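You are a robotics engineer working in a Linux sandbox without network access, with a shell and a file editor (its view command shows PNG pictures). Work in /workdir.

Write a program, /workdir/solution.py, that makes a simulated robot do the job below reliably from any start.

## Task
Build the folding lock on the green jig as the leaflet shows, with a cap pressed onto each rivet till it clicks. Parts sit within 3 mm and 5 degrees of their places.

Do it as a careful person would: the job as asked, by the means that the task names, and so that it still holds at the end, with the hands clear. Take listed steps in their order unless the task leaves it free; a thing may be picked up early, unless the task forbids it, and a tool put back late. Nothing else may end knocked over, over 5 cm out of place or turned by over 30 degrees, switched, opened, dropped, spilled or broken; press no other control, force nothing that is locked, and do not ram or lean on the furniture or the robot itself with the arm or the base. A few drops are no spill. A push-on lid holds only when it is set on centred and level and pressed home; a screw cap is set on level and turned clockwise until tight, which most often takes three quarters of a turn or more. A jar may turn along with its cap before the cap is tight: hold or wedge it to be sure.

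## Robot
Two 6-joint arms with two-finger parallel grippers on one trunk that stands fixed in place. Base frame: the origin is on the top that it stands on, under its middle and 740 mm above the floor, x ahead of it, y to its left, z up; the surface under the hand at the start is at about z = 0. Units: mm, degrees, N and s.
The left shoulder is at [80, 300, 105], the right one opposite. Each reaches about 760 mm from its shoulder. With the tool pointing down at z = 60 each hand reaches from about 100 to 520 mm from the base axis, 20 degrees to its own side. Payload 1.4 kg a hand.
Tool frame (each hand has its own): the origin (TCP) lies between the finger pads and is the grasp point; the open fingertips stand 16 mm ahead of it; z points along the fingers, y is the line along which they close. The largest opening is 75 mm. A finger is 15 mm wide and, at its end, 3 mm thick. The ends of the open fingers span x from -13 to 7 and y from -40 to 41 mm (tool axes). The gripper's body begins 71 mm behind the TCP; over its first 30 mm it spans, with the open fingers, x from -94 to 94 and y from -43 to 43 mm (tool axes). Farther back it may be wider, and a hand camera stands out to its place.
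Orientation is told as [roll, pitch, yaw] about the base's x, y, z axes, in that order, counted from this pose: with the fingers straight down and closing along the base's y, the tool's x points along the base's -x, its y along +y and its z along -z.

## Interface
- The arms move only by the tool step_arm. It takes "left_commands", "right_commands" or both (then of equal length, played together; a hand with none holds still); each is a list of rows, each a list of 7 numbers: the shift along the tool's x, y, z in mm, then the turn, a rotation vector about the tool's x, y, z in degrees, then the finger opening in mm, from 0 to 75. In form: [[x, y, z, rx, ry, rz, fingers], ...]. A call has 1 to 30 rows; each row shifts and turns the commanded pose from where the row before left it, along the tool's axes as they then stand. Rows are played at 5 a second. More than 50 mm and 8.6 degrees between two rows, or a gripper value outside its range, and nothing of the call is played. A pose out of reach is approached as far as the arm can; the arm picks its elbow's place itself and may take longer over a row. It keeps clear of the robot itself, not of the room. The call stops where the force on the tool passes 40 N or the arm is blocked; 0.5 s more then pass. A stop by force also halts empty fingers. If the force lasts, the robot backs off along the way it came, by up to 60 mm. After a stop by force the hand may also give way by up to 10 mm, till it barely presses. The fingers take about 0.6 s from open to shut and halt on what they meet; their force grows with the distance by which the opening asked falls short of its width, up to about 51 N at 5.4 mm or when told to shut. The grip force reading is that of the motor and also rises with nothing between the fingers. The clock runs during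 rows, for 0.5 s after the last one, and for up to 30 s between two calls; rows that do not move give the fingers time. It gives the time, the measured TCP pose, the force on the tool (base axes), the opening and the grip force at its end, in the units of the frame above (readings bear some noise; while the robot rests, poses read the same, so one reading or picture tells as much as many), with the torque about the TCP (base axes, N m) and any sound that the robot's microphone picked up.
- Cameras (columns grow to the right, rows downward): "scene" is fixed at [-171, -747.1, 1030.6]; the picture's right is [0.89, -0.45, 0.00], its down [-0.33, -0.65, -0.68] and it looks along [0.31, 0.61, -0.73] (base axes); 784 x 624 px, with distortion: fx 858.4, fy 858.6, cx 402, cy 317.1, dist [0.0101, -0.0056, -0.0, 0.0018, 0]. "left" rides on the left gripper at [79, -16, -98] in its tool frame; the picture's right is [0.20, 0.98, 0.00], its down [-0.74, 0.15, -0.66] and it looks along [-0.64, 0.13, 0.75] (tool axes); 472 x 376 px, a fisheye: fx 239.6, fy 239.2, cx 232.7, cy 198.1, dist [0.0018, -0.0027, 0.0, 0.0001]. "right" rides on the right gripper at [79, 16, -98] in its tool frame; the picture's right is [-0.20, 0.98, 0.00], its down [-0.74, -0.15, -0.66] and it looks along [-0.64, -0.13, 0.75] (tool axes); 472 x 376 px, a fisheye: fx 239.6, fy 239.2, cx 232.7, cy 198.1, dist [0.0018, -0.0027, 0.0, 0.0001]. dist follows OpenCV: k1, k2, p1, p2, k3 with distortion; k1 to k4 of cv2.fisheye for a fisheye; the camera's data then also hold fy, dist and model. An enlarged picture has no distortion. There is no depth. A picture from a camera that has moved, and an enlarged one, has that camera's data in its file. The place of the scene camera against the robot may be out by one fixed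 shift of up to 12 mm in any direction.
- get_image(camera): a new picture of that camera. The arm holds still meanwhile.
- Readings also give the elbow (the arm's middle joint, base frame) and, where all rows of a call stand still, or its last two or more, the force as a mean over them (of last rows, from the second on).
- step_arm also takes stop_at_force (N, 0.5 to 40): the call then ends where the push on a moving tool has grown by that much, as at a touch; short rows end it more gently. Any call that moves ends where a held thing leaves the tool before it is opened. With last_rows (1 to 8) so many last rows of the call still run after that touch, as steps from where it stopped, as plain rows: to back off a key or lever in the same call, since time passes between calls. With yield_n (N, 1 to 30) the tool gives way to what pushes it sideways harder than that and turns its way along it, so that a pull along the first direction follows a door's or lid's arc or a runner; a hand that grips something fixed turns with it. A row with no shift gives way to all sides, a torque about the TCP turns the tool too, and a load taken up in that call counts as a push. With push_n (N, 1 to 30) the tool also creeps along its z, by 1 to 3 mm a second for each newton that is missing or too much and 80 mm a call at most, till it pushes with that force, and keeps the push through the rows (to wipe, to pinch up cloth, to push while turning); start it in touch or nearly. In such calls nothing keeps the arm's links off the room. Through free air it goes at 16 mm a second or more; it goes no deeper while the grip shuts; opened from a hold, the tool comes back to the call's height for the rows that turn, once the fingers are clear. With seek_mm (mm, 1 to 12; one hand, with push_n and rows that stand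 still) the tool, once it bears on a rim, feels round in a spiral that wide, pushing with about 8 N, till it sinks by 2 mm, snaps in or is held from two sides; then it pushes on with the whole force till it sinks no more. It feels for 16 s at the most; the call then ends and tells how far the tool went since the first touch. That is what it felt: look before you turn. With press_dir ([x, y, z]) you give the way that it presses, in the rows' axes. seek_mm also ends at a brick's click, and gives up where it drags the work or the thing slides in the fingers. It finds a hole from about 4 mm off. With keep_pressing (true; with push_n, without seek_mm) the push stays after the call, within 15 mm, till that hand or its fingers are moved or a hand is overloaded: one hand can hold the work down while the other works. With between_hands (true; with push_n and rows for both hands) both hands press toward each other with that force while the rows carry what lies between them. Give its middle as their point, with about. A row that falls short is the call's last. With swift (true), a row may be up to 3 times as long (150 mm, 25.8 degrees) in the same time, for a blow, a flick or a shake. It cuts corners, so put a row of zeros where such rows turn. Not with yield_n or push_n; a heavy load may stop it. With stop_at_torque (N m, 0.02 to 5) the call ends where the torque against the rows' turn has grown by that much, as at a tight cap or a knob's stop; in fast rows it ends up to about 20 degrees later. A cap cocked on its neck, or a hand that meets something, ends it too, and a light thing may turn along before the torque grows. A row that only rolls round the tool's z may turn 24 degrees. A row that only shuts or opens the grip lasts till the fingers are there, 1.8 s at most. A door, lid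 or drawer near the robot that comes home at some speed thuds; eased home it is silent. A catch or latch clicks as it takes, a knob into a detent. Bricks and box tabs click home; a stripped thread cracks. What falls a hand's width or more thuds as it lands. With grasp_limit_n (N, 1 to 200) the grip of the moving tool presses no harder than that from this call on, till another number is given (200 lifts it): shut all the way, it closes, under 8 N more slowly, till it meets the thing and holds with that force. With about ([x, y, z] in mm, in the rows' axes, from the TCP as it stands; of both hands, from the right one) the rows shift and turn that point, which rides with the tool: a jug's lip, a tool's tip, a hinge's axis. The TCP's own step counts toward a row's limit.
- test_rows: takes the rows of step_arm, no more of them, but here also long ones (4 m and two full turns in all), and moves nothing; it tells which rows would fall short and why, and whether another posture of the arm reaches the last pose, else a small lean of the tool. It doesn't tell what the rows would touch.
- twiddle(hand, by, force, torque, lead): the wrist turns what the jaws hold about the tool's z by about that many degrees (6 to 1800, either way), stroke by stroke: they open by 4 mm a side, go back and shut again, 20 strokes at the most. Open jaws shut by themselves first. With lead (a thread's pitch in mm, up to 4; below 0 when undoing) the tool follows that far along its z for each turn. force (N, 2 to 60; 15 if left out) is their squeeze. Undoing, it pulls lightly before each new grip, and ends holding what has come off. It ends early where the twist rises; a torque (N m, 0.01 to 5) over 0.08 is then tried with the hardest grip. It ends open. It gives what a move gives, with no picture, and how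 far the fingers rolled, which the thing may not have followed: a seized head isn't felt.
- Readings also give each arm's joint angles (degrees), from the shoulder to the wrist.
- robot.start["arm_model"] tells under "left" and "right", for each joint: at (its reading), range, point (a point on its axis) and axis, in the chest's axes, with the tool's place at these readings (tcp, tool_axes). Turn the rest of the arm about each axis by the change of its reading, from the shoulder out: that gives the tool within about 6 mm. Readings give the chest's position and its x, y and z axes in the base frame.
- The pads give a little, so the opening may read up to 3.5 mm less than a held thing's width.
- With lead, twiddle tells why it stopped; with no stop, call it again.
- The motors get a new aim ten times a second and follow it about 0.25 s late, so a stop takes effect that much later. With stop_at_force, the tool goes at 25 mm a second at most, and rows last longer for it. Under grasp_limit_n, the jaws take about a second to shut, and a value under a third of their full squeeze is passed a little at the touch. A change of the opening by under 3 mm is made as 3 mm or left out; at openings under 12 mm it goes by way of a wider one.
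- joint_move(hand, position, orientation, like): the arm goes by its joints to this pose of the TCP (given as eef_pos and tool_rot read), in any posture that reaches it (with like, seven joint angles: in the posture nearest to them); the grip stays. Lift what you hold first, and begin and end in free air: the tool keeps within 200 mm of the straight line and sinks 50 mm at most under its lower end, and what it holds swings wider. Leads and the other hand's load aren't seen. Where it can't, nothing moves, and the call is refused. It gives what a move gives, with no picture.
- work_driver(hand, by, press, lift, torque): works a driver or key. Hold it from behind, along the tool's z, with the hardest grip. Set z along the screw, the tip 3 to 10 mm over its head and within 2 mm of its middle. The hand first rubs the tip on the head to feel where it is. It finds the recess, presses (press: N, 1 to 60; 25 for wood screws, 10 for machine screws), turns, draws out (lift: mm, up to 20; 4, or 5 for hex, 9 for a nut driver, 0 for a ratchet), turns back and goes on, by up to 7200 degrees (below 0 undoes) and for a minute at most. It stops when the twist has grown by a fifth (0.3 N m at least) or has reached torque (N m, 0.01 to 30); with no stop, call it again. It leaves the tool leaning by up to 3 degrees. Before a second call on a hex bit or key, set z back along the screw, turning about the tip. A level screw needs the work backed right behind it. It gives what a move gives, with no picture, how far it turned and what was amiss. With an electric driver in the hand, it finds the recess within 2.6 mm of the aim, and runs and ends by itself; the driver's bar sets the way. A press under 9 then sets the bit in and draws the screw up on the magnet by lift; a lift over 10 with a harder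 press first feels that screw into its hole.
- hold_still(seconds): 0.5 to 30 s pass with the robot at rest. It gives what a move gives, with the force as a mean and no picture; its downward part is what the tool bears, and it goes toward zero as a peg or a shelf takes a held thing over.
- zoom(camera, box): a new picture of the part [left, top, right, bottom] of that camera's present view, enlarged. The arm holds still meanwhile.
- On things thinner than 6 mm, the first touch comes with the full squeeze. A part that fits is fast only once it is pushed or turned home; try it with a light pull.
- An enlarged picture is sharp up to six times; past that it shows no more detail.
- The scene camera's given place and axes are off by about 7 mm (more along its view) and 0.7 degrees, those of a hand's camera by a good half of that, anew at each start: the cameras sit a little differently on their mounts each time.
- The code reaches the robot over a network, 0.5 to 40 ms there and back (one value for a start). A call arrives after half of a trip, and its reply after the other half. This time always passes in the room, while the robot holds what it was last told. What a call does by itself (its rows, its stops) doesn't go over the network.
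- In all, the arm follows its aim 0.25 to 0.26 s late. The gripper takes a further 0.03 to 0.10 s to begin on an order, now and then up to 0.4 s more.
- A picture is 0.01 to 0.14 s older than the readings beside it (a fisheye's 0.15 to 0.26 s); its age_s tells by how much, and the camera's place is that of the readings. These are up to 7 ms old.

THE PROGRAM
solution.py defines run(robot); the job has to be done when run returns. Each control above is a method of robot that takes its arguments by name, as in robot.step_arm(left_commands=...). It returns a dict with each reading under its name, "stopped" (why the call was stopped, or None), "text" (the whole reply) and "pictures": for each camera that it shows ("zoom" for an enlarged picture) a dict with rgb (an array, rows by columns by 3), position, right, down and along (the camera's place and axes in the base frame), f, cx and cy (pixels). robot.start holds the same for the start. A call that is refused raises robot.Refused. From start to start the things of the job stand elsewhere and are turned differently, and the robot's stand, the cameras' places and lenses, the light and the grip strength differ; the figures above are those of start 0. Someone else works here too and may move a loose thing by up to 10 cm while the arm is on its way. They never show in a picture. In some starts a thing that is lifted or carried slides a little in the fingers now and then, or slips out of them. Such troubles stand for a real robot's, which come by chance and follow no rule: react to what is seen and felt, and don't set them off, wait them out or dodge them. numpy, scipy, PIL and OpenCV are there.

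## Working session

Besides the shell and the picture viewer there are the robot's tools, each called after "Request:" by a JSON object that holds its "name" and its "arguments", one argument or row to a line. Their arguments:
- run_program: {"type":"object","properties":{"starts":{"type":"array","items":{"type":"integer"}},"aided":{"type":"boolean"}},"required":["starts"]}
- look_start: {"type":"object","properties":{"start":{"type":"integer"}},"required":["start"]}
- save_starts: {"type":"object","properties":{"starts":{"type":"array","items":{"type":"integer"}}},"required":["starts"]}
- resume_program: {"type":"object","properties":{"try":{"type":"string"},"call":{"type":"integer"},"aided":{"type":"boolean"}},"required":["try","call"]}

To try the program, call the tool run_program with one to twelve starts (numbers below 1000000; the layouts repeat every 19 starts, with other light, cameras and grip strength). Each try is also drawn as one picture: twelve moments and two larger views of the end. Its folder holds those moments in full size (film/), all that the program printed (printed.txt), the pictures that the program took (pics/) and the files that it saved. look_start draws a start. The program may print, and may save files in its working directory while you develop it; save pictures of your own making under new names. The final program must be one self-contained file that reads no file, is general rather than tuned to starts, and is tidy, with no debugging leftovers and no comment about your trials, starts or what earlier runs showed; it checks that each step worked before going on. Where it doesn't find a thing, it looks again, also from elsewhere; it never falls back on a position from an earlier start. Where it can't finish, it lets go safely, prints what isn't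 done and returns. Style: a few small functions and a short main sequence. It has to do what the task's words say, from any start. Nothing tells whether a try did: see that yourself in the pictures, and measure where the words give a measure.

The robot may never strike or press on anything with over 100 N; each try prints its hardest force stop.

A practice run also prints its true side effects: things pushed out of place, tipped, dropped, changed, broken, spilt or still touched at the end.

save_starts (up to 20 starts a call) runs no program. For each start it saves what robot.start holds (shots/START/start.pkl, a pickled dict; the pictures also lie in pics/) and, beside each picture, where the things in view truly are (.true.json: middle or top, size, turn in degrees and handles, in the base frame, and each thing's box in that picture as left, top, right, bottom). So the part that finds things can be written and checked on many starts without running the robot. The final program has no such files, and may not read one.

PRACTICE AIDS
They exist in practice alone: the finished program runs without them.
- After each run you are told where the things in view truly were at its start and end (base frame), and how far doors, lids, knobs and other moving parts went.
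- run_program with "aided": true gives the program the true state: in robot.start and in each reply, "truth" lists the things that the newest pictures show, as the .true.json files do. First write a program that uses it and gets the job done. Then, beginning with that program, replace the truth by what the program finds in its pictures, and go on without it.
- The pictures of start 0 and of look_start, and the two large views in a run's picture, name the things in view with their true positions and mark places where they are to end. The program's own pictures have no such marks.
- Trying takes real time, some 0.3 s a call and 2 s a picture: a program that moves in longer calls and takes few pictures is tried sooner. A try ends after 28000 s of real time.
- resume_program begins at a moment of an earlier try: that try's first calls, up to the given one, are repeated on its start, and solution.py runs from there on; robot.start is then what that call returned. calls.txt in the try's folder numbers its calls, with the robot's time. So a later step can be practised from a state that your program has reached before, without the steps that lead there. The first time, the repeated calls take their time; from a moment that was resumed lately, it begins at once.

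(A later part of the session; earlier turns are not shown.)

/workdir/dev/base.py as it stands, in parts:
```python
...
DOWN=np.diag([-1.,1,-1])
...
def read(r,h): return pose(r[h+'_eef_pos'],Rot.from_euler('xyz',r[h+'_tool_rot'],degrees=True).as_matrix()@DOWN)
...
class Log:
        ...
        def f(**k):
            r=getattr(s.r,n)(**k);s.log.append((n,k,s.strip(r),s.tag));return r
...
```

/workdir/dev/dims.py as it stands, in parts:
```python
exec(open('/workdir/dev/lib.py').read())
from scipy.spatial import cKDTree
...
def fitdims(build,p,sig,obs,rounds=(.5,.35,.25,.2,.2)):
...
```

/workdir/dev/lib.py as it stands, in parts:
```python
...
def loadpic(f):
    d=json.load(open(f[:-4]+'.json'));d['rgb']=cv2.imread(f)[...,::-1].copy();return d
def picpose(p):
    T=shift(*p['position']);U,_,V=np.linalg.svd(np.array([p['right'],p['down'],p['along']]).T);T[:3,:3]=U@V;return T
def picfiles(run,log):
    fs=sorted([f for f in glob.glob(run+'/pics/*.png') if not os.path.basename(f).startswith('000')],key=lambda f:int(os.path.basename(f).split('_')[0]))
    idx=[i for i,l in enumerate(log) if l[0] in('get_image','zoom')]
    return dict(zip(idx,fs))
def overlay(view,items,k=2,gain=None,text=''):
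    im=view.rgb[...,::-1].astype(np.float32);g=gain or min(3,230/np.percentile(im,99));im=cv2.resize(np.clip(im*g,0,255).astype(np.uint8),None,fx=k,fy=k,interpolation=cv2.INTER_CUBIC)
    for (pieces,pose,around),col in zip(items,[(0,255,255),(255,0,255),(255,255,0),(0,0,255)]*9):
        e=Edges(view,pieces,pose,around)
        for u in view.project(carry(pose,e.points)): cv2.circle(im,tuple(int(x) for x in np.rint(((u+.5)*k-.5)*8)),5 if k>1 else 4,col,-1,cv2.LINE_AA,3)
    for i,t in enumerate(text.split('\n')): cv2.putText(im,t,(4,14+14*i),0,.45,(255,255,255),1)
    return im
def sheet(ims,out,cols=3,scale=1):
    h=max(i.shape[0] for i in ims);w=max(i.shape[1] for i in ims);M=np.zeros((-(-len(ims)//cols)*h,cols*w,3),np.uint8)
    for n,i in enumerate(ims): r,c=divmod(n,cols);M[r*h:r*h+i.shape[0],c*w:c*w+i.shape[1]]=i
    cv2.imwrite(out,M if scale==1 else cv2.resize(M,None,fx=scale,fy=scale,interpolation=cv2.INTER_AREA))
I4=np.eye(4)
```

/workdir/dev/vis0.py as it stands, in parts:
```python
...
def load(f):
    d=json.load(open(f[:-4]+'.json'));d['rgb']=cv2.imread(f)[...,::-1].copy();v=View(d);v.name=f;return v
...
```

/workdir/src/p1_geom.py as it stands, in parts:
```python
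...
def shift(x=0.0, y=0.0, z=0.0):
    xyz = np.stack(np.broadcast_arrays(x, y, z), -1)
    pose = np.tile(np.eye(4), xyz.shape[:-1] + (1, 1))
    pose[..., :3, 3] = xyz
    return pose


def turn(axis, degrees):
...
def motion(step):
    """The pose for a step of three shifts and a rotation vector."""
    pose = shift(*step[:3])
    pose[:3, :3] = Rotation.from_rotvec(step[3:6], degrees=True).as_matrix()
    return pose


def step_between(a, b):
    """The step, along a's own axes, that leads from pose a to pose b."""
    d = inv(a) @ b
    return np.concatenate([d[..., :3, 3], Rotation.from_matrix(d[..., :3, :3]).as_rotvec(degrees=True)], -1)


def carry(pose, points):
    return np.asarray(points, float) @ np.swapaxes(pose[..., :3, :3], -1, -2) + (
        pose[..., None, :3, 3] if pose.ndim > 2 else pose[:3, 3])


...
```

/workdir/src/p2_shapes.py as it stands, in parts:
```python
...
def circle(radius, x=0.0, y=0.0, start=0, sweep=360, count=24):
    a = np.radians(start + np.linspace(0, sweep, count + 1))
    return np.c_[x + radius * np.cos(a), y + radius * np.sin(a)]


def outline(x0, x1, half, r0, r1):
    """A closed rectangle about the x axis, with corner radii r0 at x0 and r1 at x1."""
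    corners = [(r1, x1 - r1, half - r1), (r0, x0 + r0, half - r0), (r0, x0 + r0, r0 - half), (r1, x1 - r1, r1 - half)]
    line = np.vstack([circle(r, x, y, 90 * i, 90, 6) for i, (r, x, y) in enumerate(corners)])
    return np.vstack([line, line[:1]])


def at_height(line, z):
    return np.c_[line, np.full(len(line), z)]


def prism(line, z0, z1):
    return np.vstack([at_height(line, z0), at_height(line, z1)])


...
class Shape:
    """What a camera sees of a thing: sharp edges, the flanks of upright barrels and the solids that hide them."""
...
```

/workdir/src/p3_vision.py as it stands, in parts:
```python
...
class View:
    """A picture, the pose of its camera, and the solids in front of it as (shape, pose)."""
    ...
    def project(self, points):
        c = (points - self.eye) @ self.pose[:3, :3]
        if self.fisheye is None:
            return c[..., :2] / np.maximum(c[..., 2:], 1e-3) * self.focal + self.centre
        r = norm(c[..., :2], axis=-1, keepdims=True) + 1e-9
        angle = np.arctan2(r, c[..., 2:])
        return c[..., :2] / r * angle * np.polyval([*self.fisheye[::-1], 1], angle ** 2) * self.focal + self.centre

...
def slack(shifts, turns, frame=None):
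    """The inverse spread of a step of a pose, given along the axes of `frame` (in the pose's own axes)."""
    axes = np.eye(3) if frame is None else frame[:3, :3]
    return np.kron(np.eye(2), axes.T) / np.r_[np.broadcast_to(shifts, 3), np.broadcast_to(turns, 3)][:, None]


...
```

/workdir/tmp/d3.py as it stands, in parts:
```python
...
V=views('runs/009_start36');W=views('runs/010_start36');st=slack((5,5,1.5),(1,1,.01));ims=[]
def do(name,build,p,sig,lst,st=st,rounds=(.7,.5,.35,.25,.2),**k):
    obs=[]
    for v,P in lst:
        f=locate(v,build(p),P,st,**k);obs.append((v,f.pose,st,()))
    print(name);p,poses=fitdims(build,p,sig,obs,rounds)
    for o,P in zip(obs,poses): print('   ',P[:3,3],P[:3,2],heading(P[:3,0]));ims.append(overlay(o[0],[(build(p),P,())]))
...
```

View /workdir/tmp/m1.png

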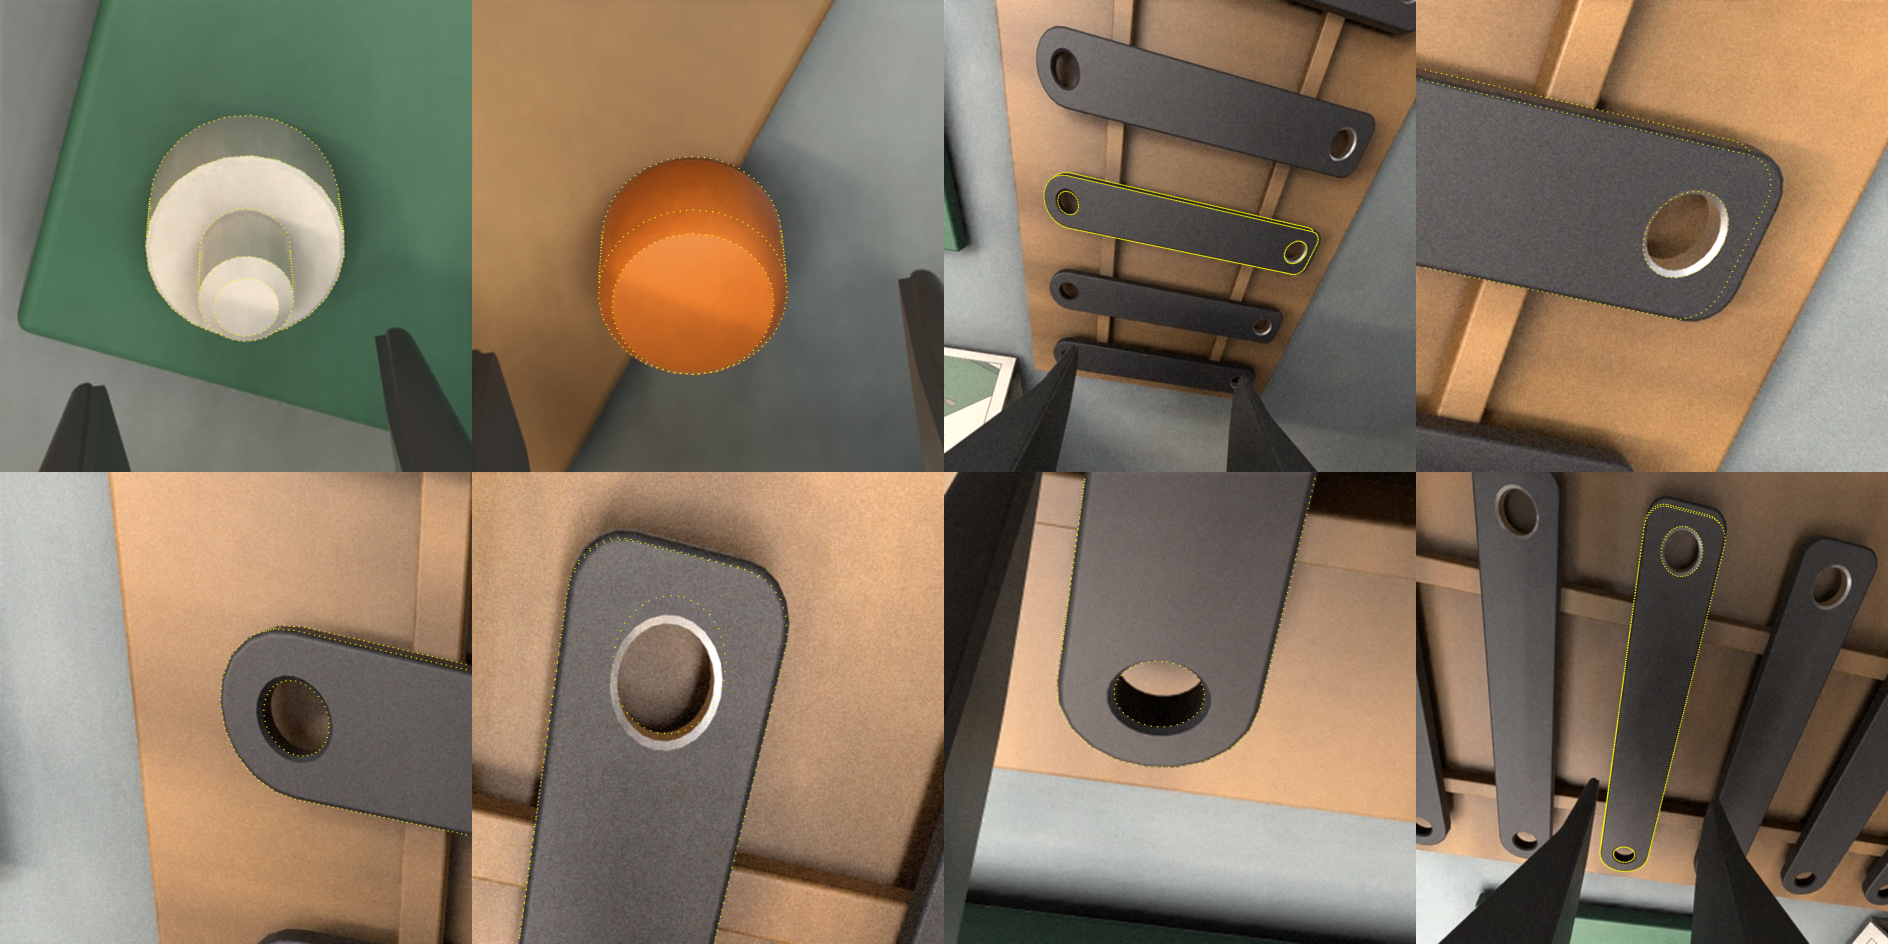

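View /workdir/tmp/m2.png

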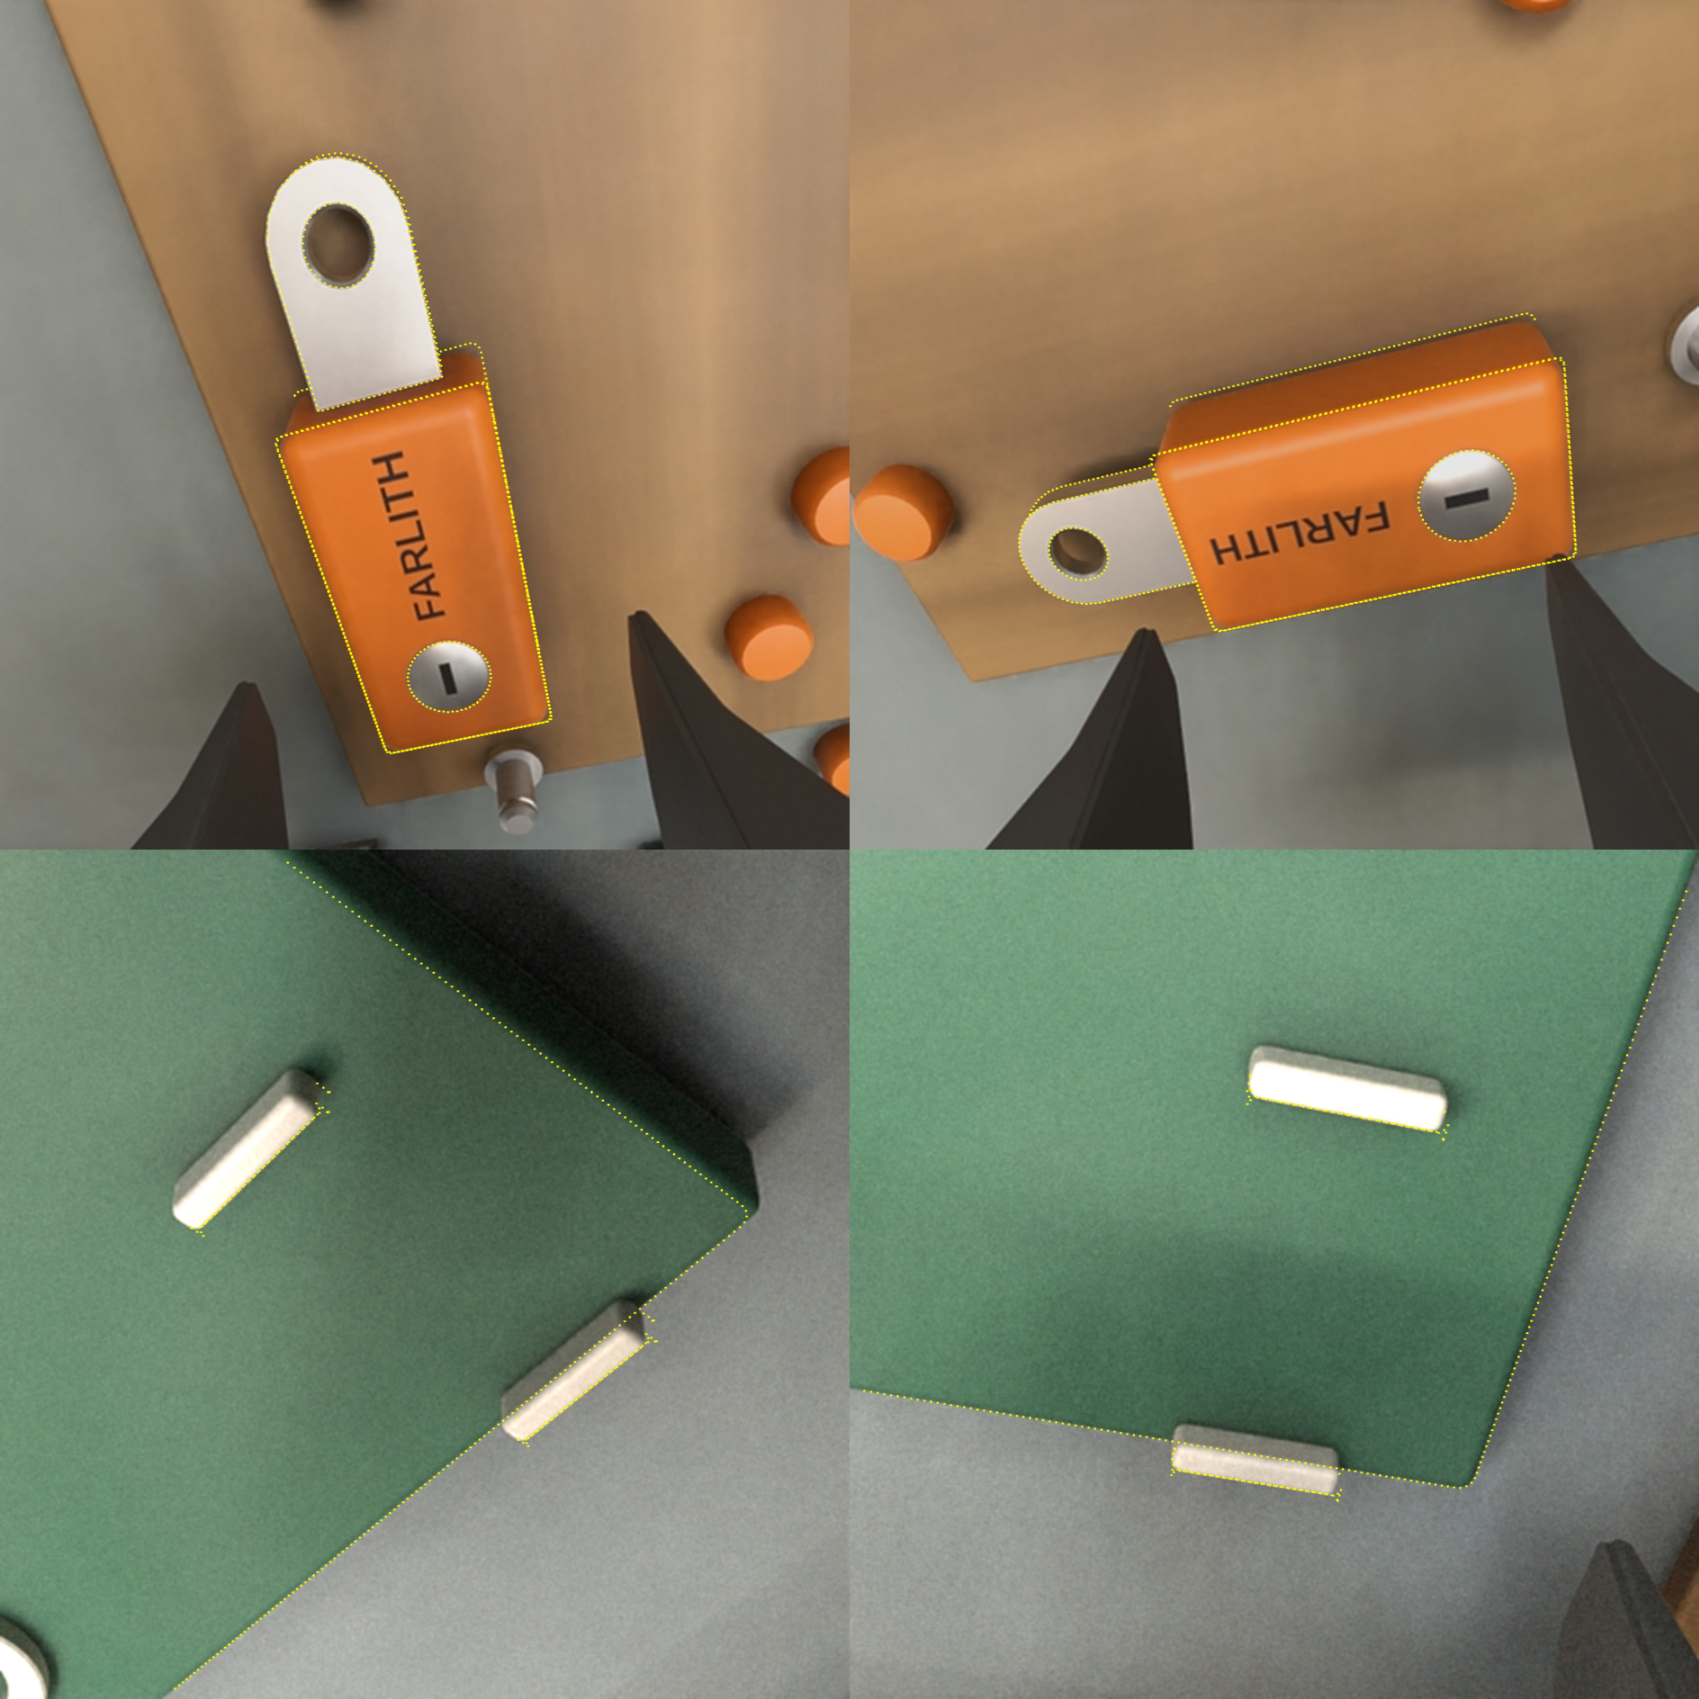

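```bash
cd /workdir && cat > tmp/d4.py <<'E'
exec(open('tmp/d3.py').read().split("do('post'")[0])
def link(p):
    o=outline(-p['d']/2-p['a'],p['d']/2+p['b'],p['w'],p['ra'],p['rb'])
    return [(Shape([at_height(o,.4),at_height(o,p['h']-.4),rim(p['r0'],p['h'],-p['d']/2),rim(p['r1'],p['h'],p['d']/2)],[prism(o,.4,p['h']-.4)],spacing=.8),I4)]
L=lambda x:shift(x-6,390.5,17)@turn(Z,90.7)
do('link',link,dict(a=12,b=12,w=11.9,ra=11.8,rb=7,h=7,r0=6.2,r1=6.2,d=127),dict(ra=.001,d=3,h=.3,w=.01),[(W[20],L(349)),(W[21],L(349)),(W[22],L(349)),(V[82],L(301)),(V[83],L(301)),(V[81],L(301))],st=slack((5,5,2),(.5,.5,1)),rounds=(1,.7,.5,.35,.25,.2))
def head(p):
    b=outline(p['x0'],p['x1'],p['w'],3,3);t=outline(p['x1'],p['a'],p['tw'],.01,p['tw']-.01)
    return [(Shape([at_height(b,p['z0']),at_height(b,p['h']),at_height(t,p['t1']),rim(p['r'],p['t1']),rim(p['kr'],p['kz'],p['kx'])],
      [prism(b,p['z0'],p['h']),prism(t,p['t0'],p['t1'])],spacing=1),I4)]
H=shift(437,-306,9)@turn(Z,-88)
do('head',head,dict(x0=-98.5,x1=-24,w=19.3,a=12,tw=12,z0=1.5,h=27.5,t0=10.5,t1=17.5,r=6.1,kr=8.9,kz=30.3,kx=-79),dict(tw=.03,t1=.3),[(V[67],H),(V[69],H)],st=slack((5,5,1),(.5,.5,3)),rounds=(1,.7,.5,.35),turns=(-1,0,1),pitch=1,fine=1)
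sheet(ims,'tmp/m1.png',4,.5)
# guides + board in fisheye views
sys.path.insert(0,'/workdir');import dev.vis0 as v0
O=pickle.load(open('tmp/obs.pkl','rb'))
def jig(p):
    ring=Shape([rim(13.3,2.7),rim(8.35,2.7)],spacing=1.5)
    g=[outline(p['u']-p['l'],p['u']+p['l'],p['w'],1,1)+[0,p['v']+s*p['s']] for s in(-1,1)]
    b=outline(p['u0'],p['u1'],(p['v1']-p['v0'])/2,2,2)+[0,(p['v1']+p['v0'])/2]
    post=Shape([rim(11,0),rim(11,10.5)],[prism(circle(11),0,10.5),prism(circle(5),10.5,23)],spacing=1.5)
    return [(ring,shift(-73.4+40.5*i,61.6 if i%2==0 else -59.82,14)) for i in range(6)]+[(post,shift(p['pu'],p['pv'],14)),(Shape([at_height(o,14+p['h']) for o in g]+[at_height(o,14) for o in g]+[at_height(b,13.3),at_height(b,.7)],[prism(o,14,14+p['h']) for o in g]+[prism(b,.7,13.3)],spacing=2),I4)]
obs=[(View(loadpic(o['v'].name),o['v'].T),o['J']@shift(0,0,-1.7),slack(5,2),()) for run in list(O)[:2] for o in O[run] if len(o['F'])>=4]
p,poses=fitdims(jig,dict(u=-164,l=10,w=2,s=23,v=61.6,h=4,u0=-192,u1=189,v1=84,v0=-84,pu=169.6,pv=61.6),{},obs[::2],rounds=(2,1.5,1,.7,.5))
E
python tmp/d4.py | cut -c1-250
python - <<'E'
exec(open('/workdir/dev/lib.py').read())
ims=[]
for k in(63,67,68,71):
    p=loadpic(f'runs/011_start36/pics/{k:03d}_zoom.png');im=cv2.resize((255*(p['rgb'][...,::-1]/255.)**.5).astype(np.uint8),None,fx=2,fy=2,interpolation=cv2.INTER_CUBIC)
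    for u in range(0,472,50): cv2.putText(im,str(u),(2*u,12),0,.4,(0,0,255));cv2.putText(im,str(u),(0,2*u),0,.4,(0,0,255));im[2*u,::6]=(0,0,255);im[::6,2*u]=(0,0,255)
    ims.append(im)
sheet(ims,'tmp/m2.png',2)
log=pickle.load(open('runs/011_start36/log.pkl','rb'));pf=picfiles('runs/011_start36',log);print([(f[-12:],log[i][3]) for i,f in pf.items() if log[i][3][0]=='fingers'])
E
```

```text
link
rms 0.55 {'a': 12.0, 'b': 11.94, 'w': 11.92, 'ra': 11.8, 'rb': 5.95, 'h': 7.5, 'r0': 6.13, 'r1': 6.12, 'd': 127.09}
rms 0.40 {'a': 11.97, 'b': 11.9, 'w': 11.9, 'ra': 11.8, 'rb': 5.83, 'h': 7.65, 'r0': 6.13, 'r1': 6.12, 'd': 126.82}
rms 0.33 {'a': 11.93, 'b': 11.9, 'w': 11.9, 'ra': 11.8, 'rb': 5.87, 'h': 7.59, 'r0': 6.11, 'r1': 6.12, 'd': 126.83}
rms 0.27 {'a': 11.87, 'b': 11.91, 'w': 11.9, 'ra': 11.8, 'rb': 5.86, 'h': 7.25, 'r0': 6.07, 'r1': 6.12, 'd': 126.63}
rms 0.25 {'a': 11.84, 'b': 11.91, 'w': 11.9, 'ra': 11.8, 'rb': 5.89, 'h': 7.18, 'r0': 6.05, 'r1': 6.12, 'd': 126.58}
rms 0.24 {'a': 11.84, 'b': 11.91, 'w': 11.9, 'ra': 11.8, 'rb': 5.88, 'h': 7.24, 'r0': 6.06, 'r1': 6.12, 'd': 126.5}
    [342.11 390.02  18.36] [0.05 0.   1.  ] 90.65871388697471
    [342.09 389.59  18.98] [-0.01  0.    1.  ] 90.66661999025632
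    [342.37 389.91  17.85] [-0. -0.  1.] 90.72929290437608
    [295.87 390.76  21.05] [0.01 0.02 1.  ] 90.59689148805136
    [295.88 391.68  20.69] [ 0.01 -0.01  1.  ] 90.78765712667996
    [295.82 390.47  20.49] [ 0.01 -0.02  1.  ] 90.69450391861012
head
rms 0.35 {'x0': -99.24, 'x1': -24.05, 'w': 19.63, 'a': 12.03, 'tw': 11.99, 'z0': 2.09, 'h': 26.34, 't0': 10.5, 't1': 17.47, 'r': 6.0, 'kr': 8.92, 'kz': 30.66, 'kx': -79.29}
rms 0.30 {'x0': -99.17, 'x1': -24.05, 'w': 19.62, 'a': 12.0, 'tw': 11.99, 'z0': 2.02, 'h': 26.38, 't0': 10.5, 't1': 17.5, 'r': 6.01, 'kr': 8.93, 'kz': 30.63, 'kx': -79.27}
rms 0.26 {'x0': -99.24, 'x1': -24.02, 'w': 19.63, 'a': 12.01, 'tw': 11.99, 'z0': 1.97, 'h': 26.39, 't0': 10.5, 't1': 17.5, 'r': 6.02, 'kr': 8.94, 'kz': 30.63, 'kx': -79.32}
rms 0.23 {'x0': -99.22, 'x1': -23.99, 'w': 19.62, 'a': 12.01, 'tw': 11.99, 'z0': 1.87, 'h': 26.41, 't0': 10.5, 't1': 17.51, 'r': 6.03, 'kr': 8.95, 'kz': 30.63, 'kx': -79.3}
    [ 438.08 -307.18    9.15] [0. 0. 1.] -87.42960312301594
    [ 437.11 -306.53    8.83] [-0.03  0.02  1.  ] -88.4027465015779
rms 0.29 {'u': -164.76, 'l': 9.64, 'w': 2.11, 's': 23.23, 'v': 62.46, 'h': 3.76, 'u0': -192.29, 'u1': 190.08, 'v1': 86.08, 'v0': -84.82, 'pu': 169.23, 'pv': 61.22}
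rms 0.25 {'u': -164.81, 'l': 9.6, 'w': 2.15, 's': 23.25, 'v': 62.41, 'h': 3.89, 'u0': -192.32, 'u1': 190.29, 'v1': 86.15, 'v0': -84.98, 'pu': 169.21, 'pv': 61.23}
rms 0.22 {'u': -164.72, 'l': 9.59, 'w': 2.18, 's': 23.28, 'v': 62.46, 'h': 3.84, 'u0': -192.28, 'u1': 190.39, 'v1': 86.13, 'v0': -84.97, 'pu': 169.2, 'pv': 61.2}
rms 0.22 {'u': -164.67, 'l': 9.61, 'w': 2.22, 's': 23.28, 'v': 62.47, 'h': 3.8, 'u0': -192.26, 'u1': 190.42, 'v1': 86.13, 'v0': -84.97, 'pu': 169.21, 'pv': 61.21}
rms 0.22 {'u': -164.66, 'l': 9.62, 'w': 2.23, 's': 23.26, 'v': 62.44, 'h': 3.84, 'u0': -192.25, 'u1': 190.44, 'v1': 86.13, 'v0': -84.97, 'pu': 169.22, 'pv': 61.21}
[('063_zoom.png', ('fingers', 75.0)), ('065_zoom.png', ('fingers', 50.0)), ('067_zoom.png', ('fingers', 25.0)), ('068_zoom.png', ('fingers', 25.0)), ('070_zoom.png', ('fingers', 10.0)), ('071_zoom.png', ('fingers', 10.0)), ('074_zoom.png', ('fingers', 0.0)), ('075_zoom.png', ('fingers', 0.0))]
```

View /workdir/tmp/m1.png

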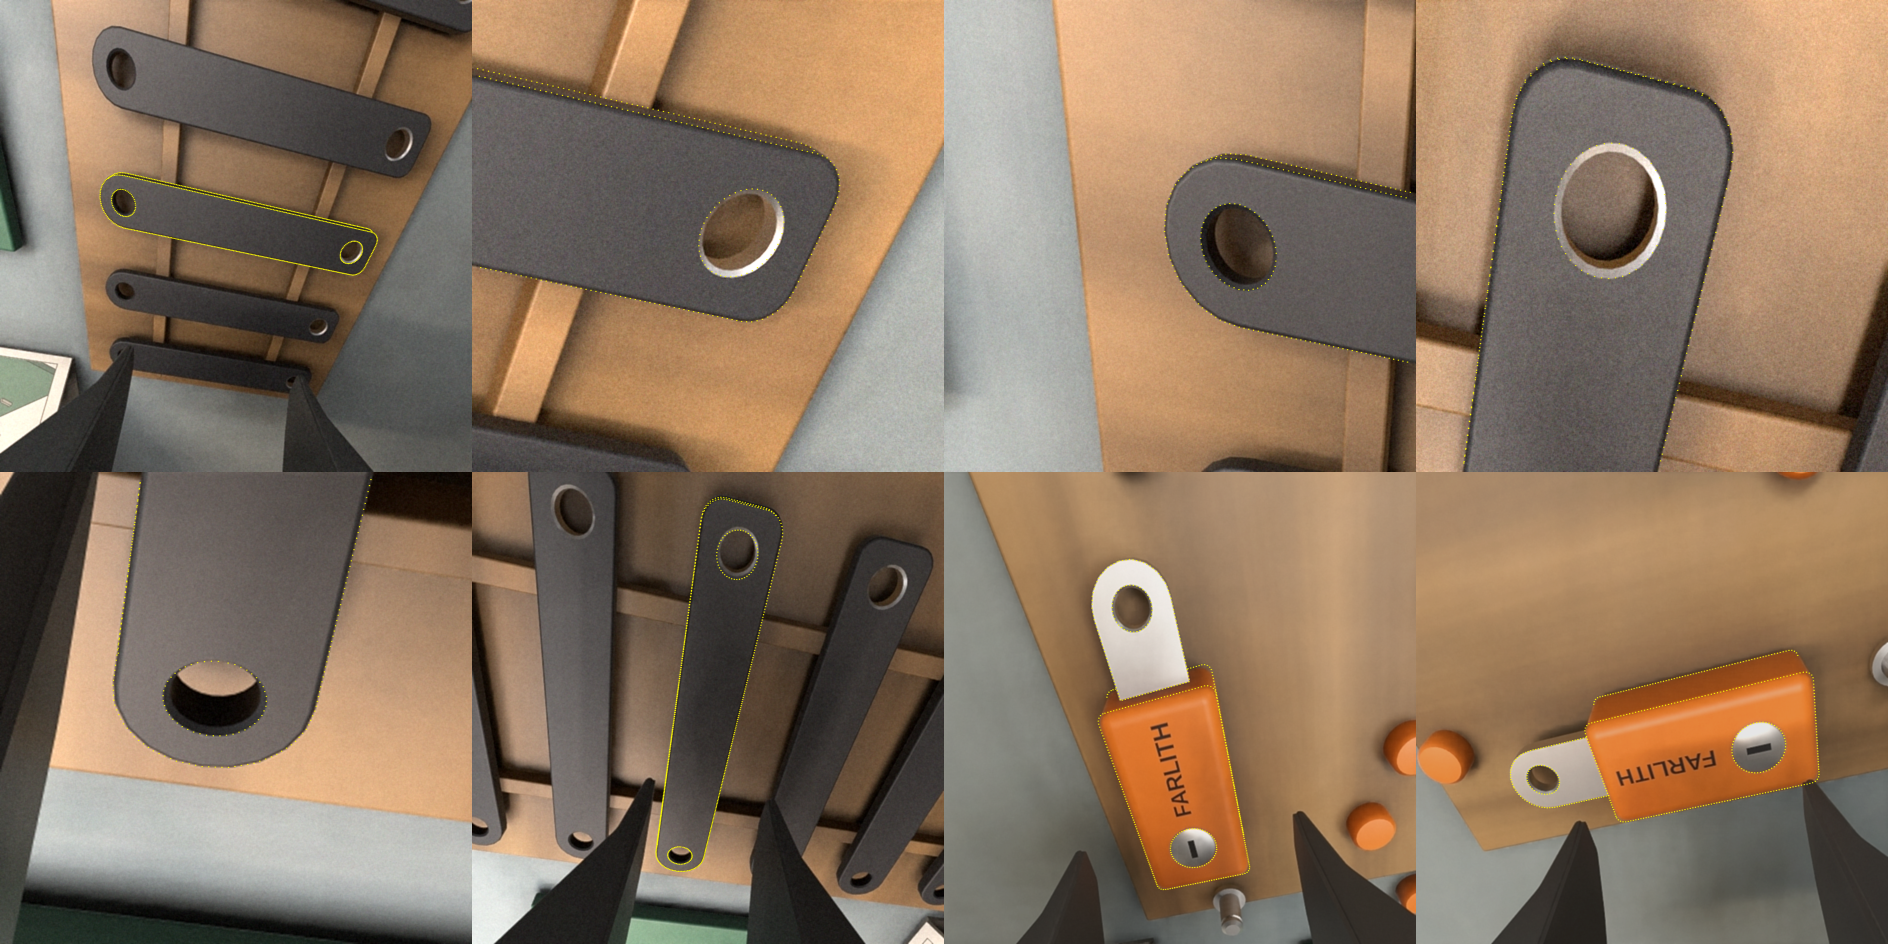

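View /workdir/tmp/m2.png

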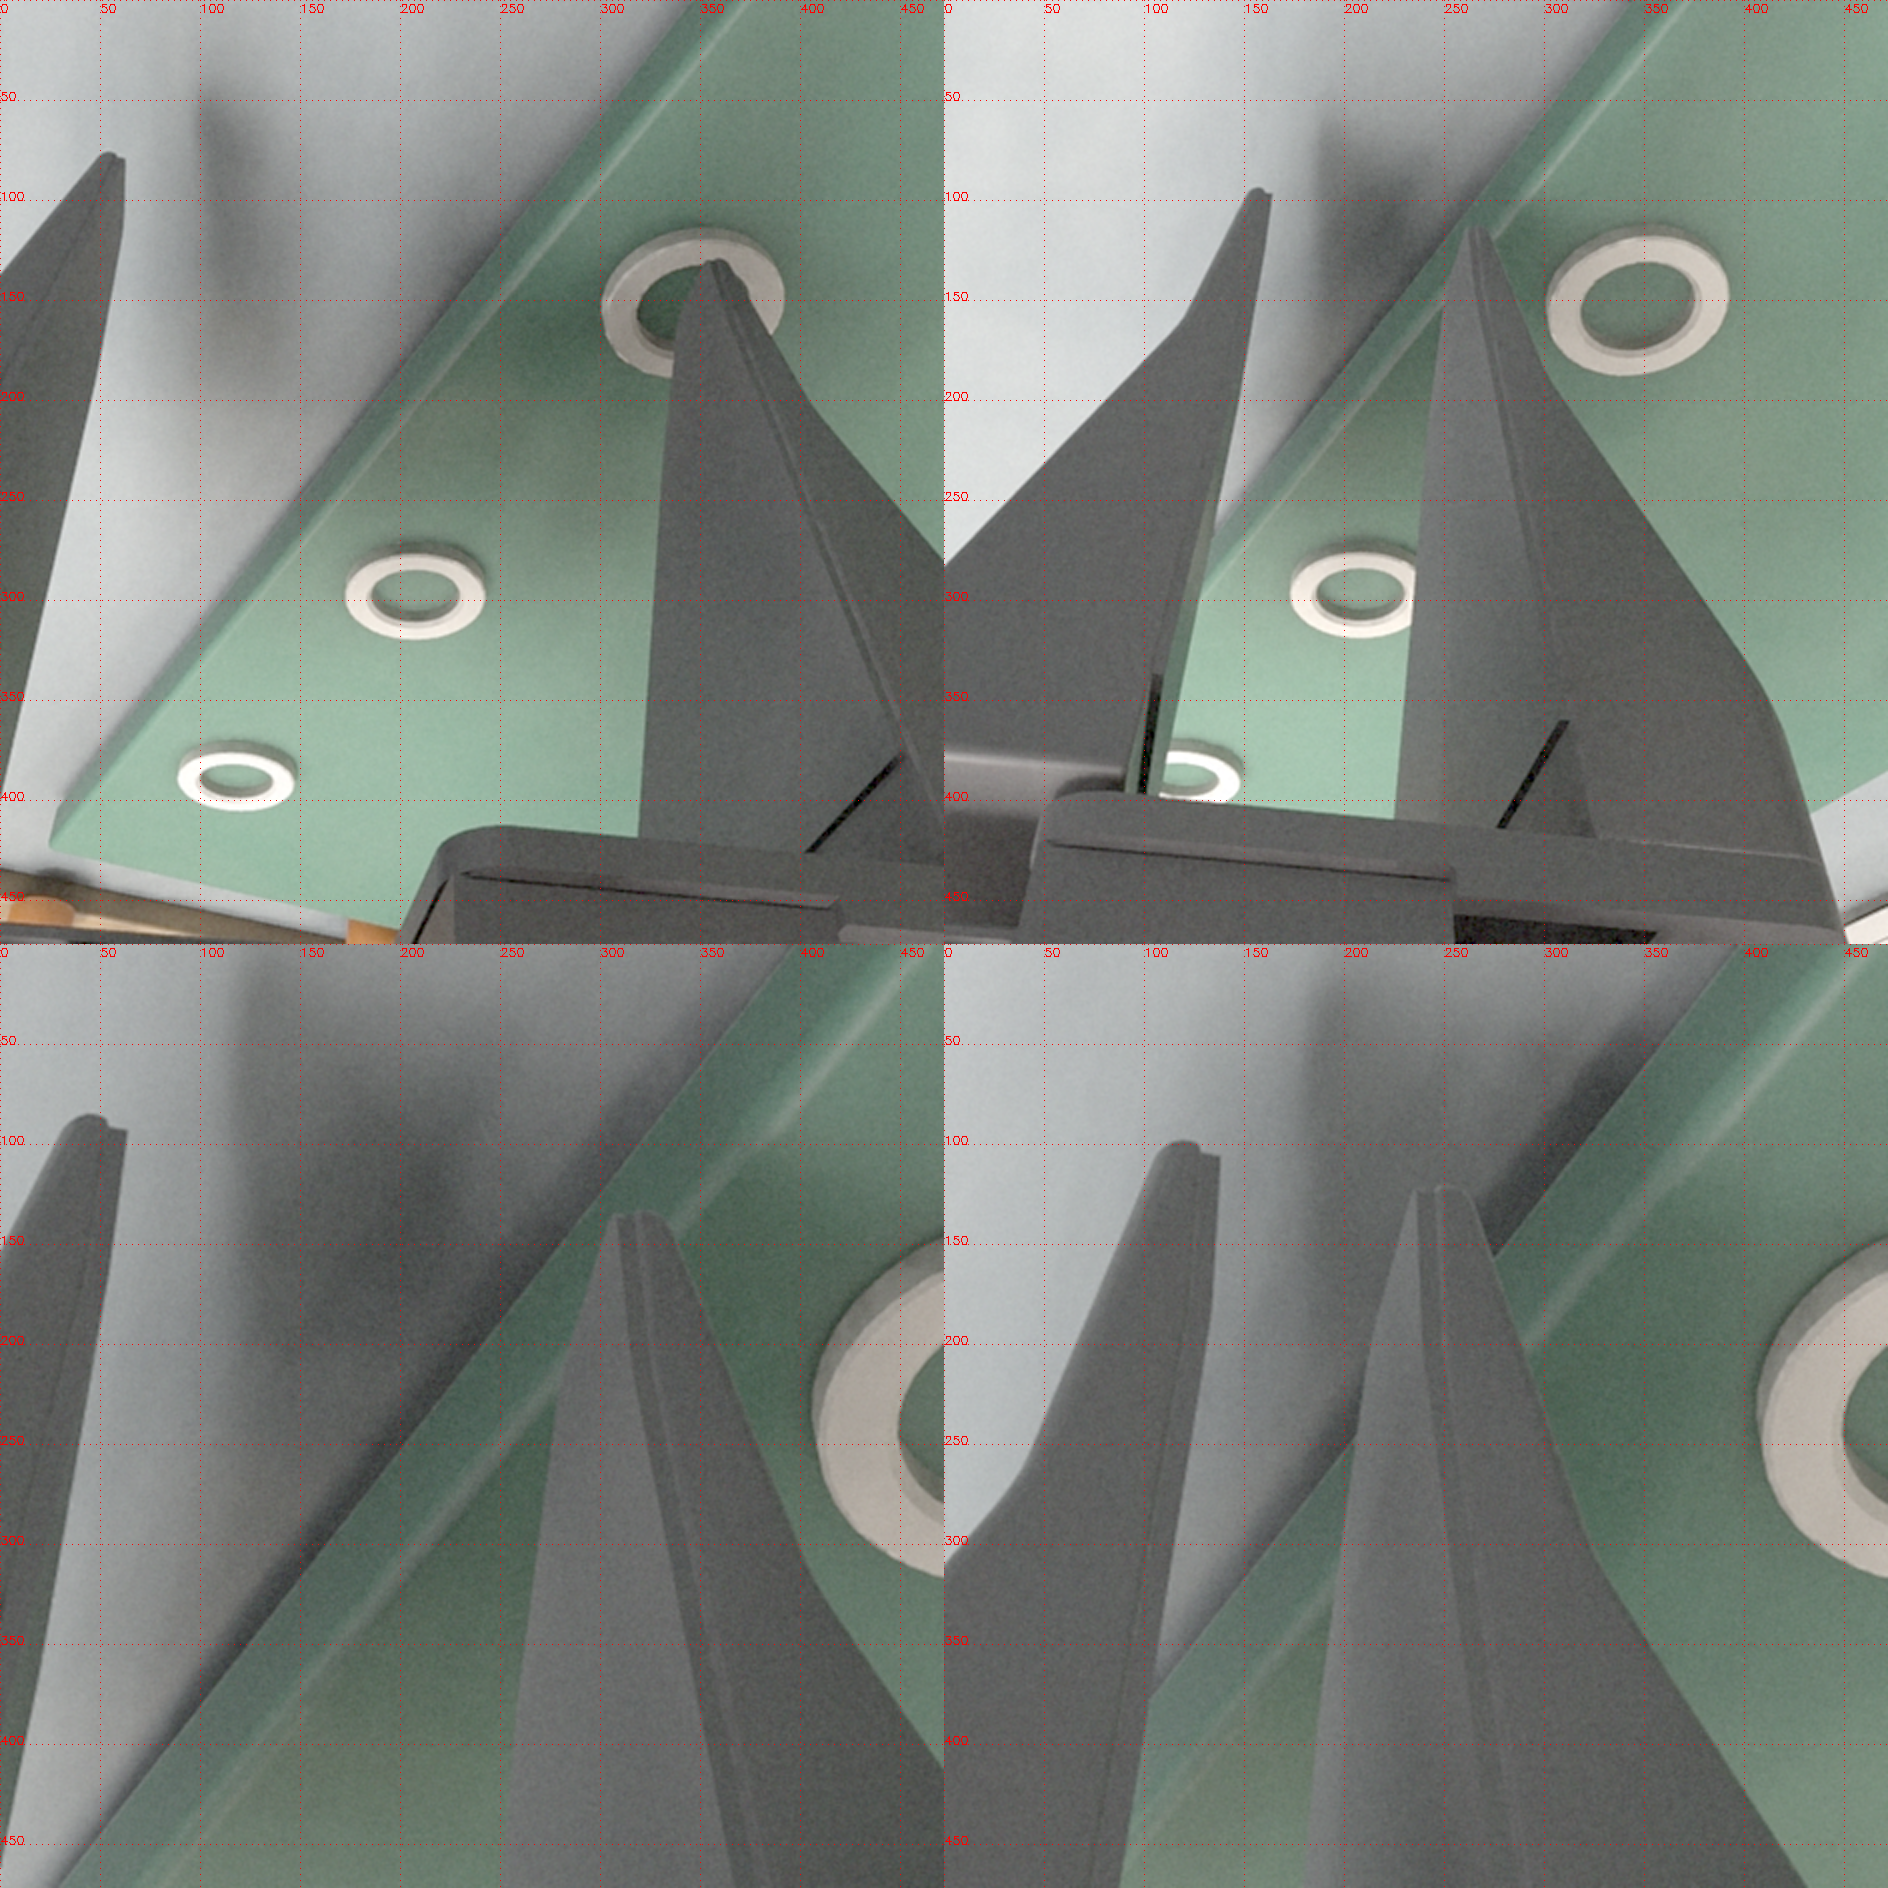

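```bash
cd /workdir && cat > tmp/d5.py <<'E'
exec(open('/workdir/dev/dims.py').read())
run='runs/011_start36';log=pickle.load(open(run+'/log.pkl','rb'));pf=picfiles(run,log);V={}
def readpose(r,h):
    T=shift(*r[h+'_eef_pos']);T[:3,:3]=Rotation.from_euler('xyz',r[h+'_tool_rot'],degrees=True).as_matrix();return T@DOWN
M=inv(readpose(log[0][2],'left'))@picpose(log[0][2]['pictures']['left']);print(M)
for i,f in pf.items():
    if log[i][3][0]=='fingers': v=View(loadpic(f),M);v.open=log[i][3][1];V[int(os.path.basename(f)[:3])]=v
D=[(63,0,-1,62.5,79),(63,1,-1,62,112),(63,0,1,353,131),(63,1,1,339,165),(63,2,1,406,206),(67,0,-1,163.5,97),(67,2,-1,119,161),(67,0,1,261,113),(67,1,1,251,146),(67,2,1,304,193),
(68,0,-1,63,93),(68,0,1,306,135),(68,1,1,279,215),(68,2,1,409,320),(71,0,-1,137,106),(71,0,1,236,123),(71,1,1,214,200),(71,2,1,325,308),(71,2,-1,41,262)]
def res(x):
    P=x[:9].reshape(3,3);T=motion(np.r_[0,x[9],0,x[10],0,x[11]])
    return np.concatenate([V[k].project(carry(T,(P[j]+[0,V[k].open/2,0])*[1,s,1]))-[u,w] for k,j,s,u,w in D]+[x[10:]])
o=least_squares(res,np.r_[7,0,16,-8,0,16,7,8,-8,0,0,0.]);print(o.x,o.fun)
A=o.x[:3];T=motion(np.r_[A[0]-7,o.x[9],A[2]-16,o.x[10],0,o.x[11]])
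def fin(p,s):
    g=lambda *n: np.array([p[k] for k in n])
    a=[7,p['ay'],16];b=[p['bx'],p['ay'],p['bz']];e=[p['ex'],p['ey'],-50];f=[p['fx'],p['fy'],-45];c=g('cx','cy','cz');d=g('dx','dy','dz');t=g('tx','ty','tz')
    k=np.array([1,s,1]);c2=c*[0,1,1]+[-25,0,0];d2=d*[0,1,1]+[-45,0,0];m=np.array(b)+(np.array(e)-b)*.35;n=np.array(a)+(np.array(f)-a)*.38
    return Shape([np.array(l)*k for l in([f,a],[a,b],[b,e],[t,c],[c,d])],[np.array([a,b,t,t*[0,1,1]+[-7,0,0],c,c2,m,n])*k,np.array([m,n,c,c2,d,d2,e,f])*k],spacing=1,margin=-.05)
p=dict(ay=A[1],bx=o.x[3]-A[0]+7,bz=o.x[5]-A[2]+16,ex=-68,ey=2,fx=7,fy=2,cx=o.x[6]-A[0]+7,cy=o.x[7],cz=o.x[8]-A[2]+16,dx=7,dy=28,dz=-42,tx=7,ty=3.5,tz=16)
cur=[0]
class Two:
    pass
import types
def pieces(p,g): return [(fin(p,s),shift(0,s*g/2,0)) for s in(-1,1)]
_E=Edges
def Edges2(v,pc,P,ar=()): return _E(v,[(sh,shift(0,s*v.open/2,0)) for (sh,_),s in zip(pc,(-1,1))],P,ar)
Edges=Edges2
obs=[(v,T,slack(.15,.1),()) for v in V.values()]
p,poses=fitdims(lambda p:pieces(p,0),p,dict(ex=10,ey=3,fx=2,fy=2,dx=3,dy=5,dz=.01,tz=.01,tx=.5),obs,rounds=(3,3,2,2,1.5,1,.7,.5,.3))
print(T[:3,3],[step_between(T,P) for P in poses])
sheet([overlay(o[0],[(pieces(p,0),P,())]) for o,P in zip(obs,poses)],'tmp/m1.png',4,.5)
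E
python tmp/d5.py | cut -c1-330 | tail -22
```

```text
[[  0.2   -0.74  -0.64  79.08]
 [  0.98   0.15   0.13 -16.84]
 [  0.    -0.66   0.75 -98.51]
 [  0.     0.     0.     1.  ]]
[ 1.36  0.11 18.47 -8.88 -0.01 18.2   2.28  7.54 -9.02 -2.71  0.08  0.58] [ 0.26 -0.89 -0.14  0.63 -0.17 -0.43 -0.05 -4.65  1.23 -0.54  0.55 -0.57  0.69 -2.44  0.2   1.   -0.09 -0.81 -2.13 -4.72  0.22 -0.75  0.36  1.22  1.62 -0.71 -0.84  2.13 -0.2  -0.44 -0.66
  0.38 -1.52  2.56  1.06  0.74 -0.17  0.22  0.08  0.58]
rms 2.23 {'ay': -0.29, 'bx': -5.85, 'bz': 13.49, 'ex': -56.27, 'ey': 1.94, 'fx': 11.28, 'fy': 1.26, 'cx': 9.23, 'cy': 6.91, 'cz': -13.56, 'dx': 9.08, 'dy': 17.63, 'dz': -42.0, 'tx': 7.72, 'ty': 2.36, 'tz': 16.0}
rms 2.10 {'ay': -0.33, 'bx': -5.86, 'bz': 12.94, 'ex': -57.83, 'ey': 2.03, 'fx': 10.96, 'fy': 1.32, 'cx': 8.91, 'cy': 7.04, 'cz': -12.99, 'dx': 9.38, 'dy': 18.94, 'dz': -42.0, 'tx': 7.05, 'ty': 2.52, 'tz': 16.0}
rms 1.54 {'ay': -0.3, 'bx': -6.41, 'bz': 12.58, 'ex': -59.23, 'ey': 2.32, 'fx': 10.6, 'fy': 1.34, 'cx': 8.45, 'cy': 7.0, 'cz': -12.16, 'dx': 9.08, 'dy': 19.2, 'dz': -42.0, 'tx': 7.32, 'ty': 2.51, 'tz': 16.0}
rms 1.52 {'ay': -0.32, 'bx': -6.59, 'bz': 12.15, 'ex': -58.58, 'ey': 2.19, 'fx': 10.59, 'fy': 1.36, 'cx': 8.48, 'cy': 7.06, 'cz': -12.4, 'dx': 9.11, 'dy': 19.17, 'dz': -42.0, 'tx': 7.33, 'ty': 2.48, 'tz': 16.0}
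rms 1.29 {'ay': -0.3, 'bx': -6.8, 'bz': 11.97, 'ex': -58.74, 'ey': 2.25, 'fx': 10.46, 'fy': 1.35, 'cx': 8.38, 'cy': 7.03, 'cz': -12.13, 'dx': 8.89, 'dy': 19.33, 'dz': -42.0, 'tx': 7.43, 'ty': 2.47, 'tz': 16.0}
rms 1.09 {'ay': -0.27, 'bx': -7.1, 'bz': 11.78, 'ex': -59.27, 'ey': 2.34, 'fx': 10.36, 'fy': 1.33, 'cx': 8.32, 'cy': 7.06, 'cz': -12.05, 'dx': 8.59, 'dy': 19.55, 'dz': -42.0, 'tx': 7.53, 'ty': 2.46, 'tz': 16.0}
rms 0.90 {'ay': -0.25, 'bx': -7.36, 'bz': 11.59, 'ex': -59.98, 'ey': 2.45, 'fx': 10.23, 'fy': 1.34, 'cx': 8.05, 'cy': 7.06, 'cz': -11.38, 'dx': 8.25, 'dy': 19.83, 'dz': -42.0, 'tx': 7.66, 'ty': 2.49, 'tz': 16.0}
rms 0.73 {'ay': -0.23, 'bx': -7.37, 'bz': 11.83, 'ex': -60.33, 'ey': 2.53, 'fx': 10.25, 'fy': 1.33, 'cx': 8.0, 'cy': 7.19, 'cz': -11.53, 'dx': 8.27, 'dy': 19.81, 'dz': -42.0, 'tx': 7.71, 'ty': 2.56, 'tz': 16.0}
rms 0.54 {'ay': -0.21, 'bx': -6.93, 'bz': 12.6, 'ex': -60.42, 'ey': 2.51, 'fx': 10.31, 'fy': 1.31, 'cx': 7.91, 'cy': 7.31, 'cz': -11.65, 'dx': 8.43, 'dy': 19.68, 'dz': -42.0, 'tx': 7.66, 'ty': 2.62, 'tz': 16.0}
[-5.64 -2.71  2.47] [array([ 0.1 , -0.05,  0.24,  0.08,  0.02, -0.13]), array([ 0.17, -0.12,  0.07,  0.13, -0.04, -0.11]), array([ 0.23, -0.1 ,  0.11,  0.07, -0.08, -0.09]), array([ 0.12, -0.03,  0.09,  0.28, -0.11,  0.02]), array([ 0.3 , -0.17,  0.17,  0.04, -0.08, -0.12]), array([ 0.61, -0.25,  0.19, -0.21, -0.02, -0.1 ]), arr
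```

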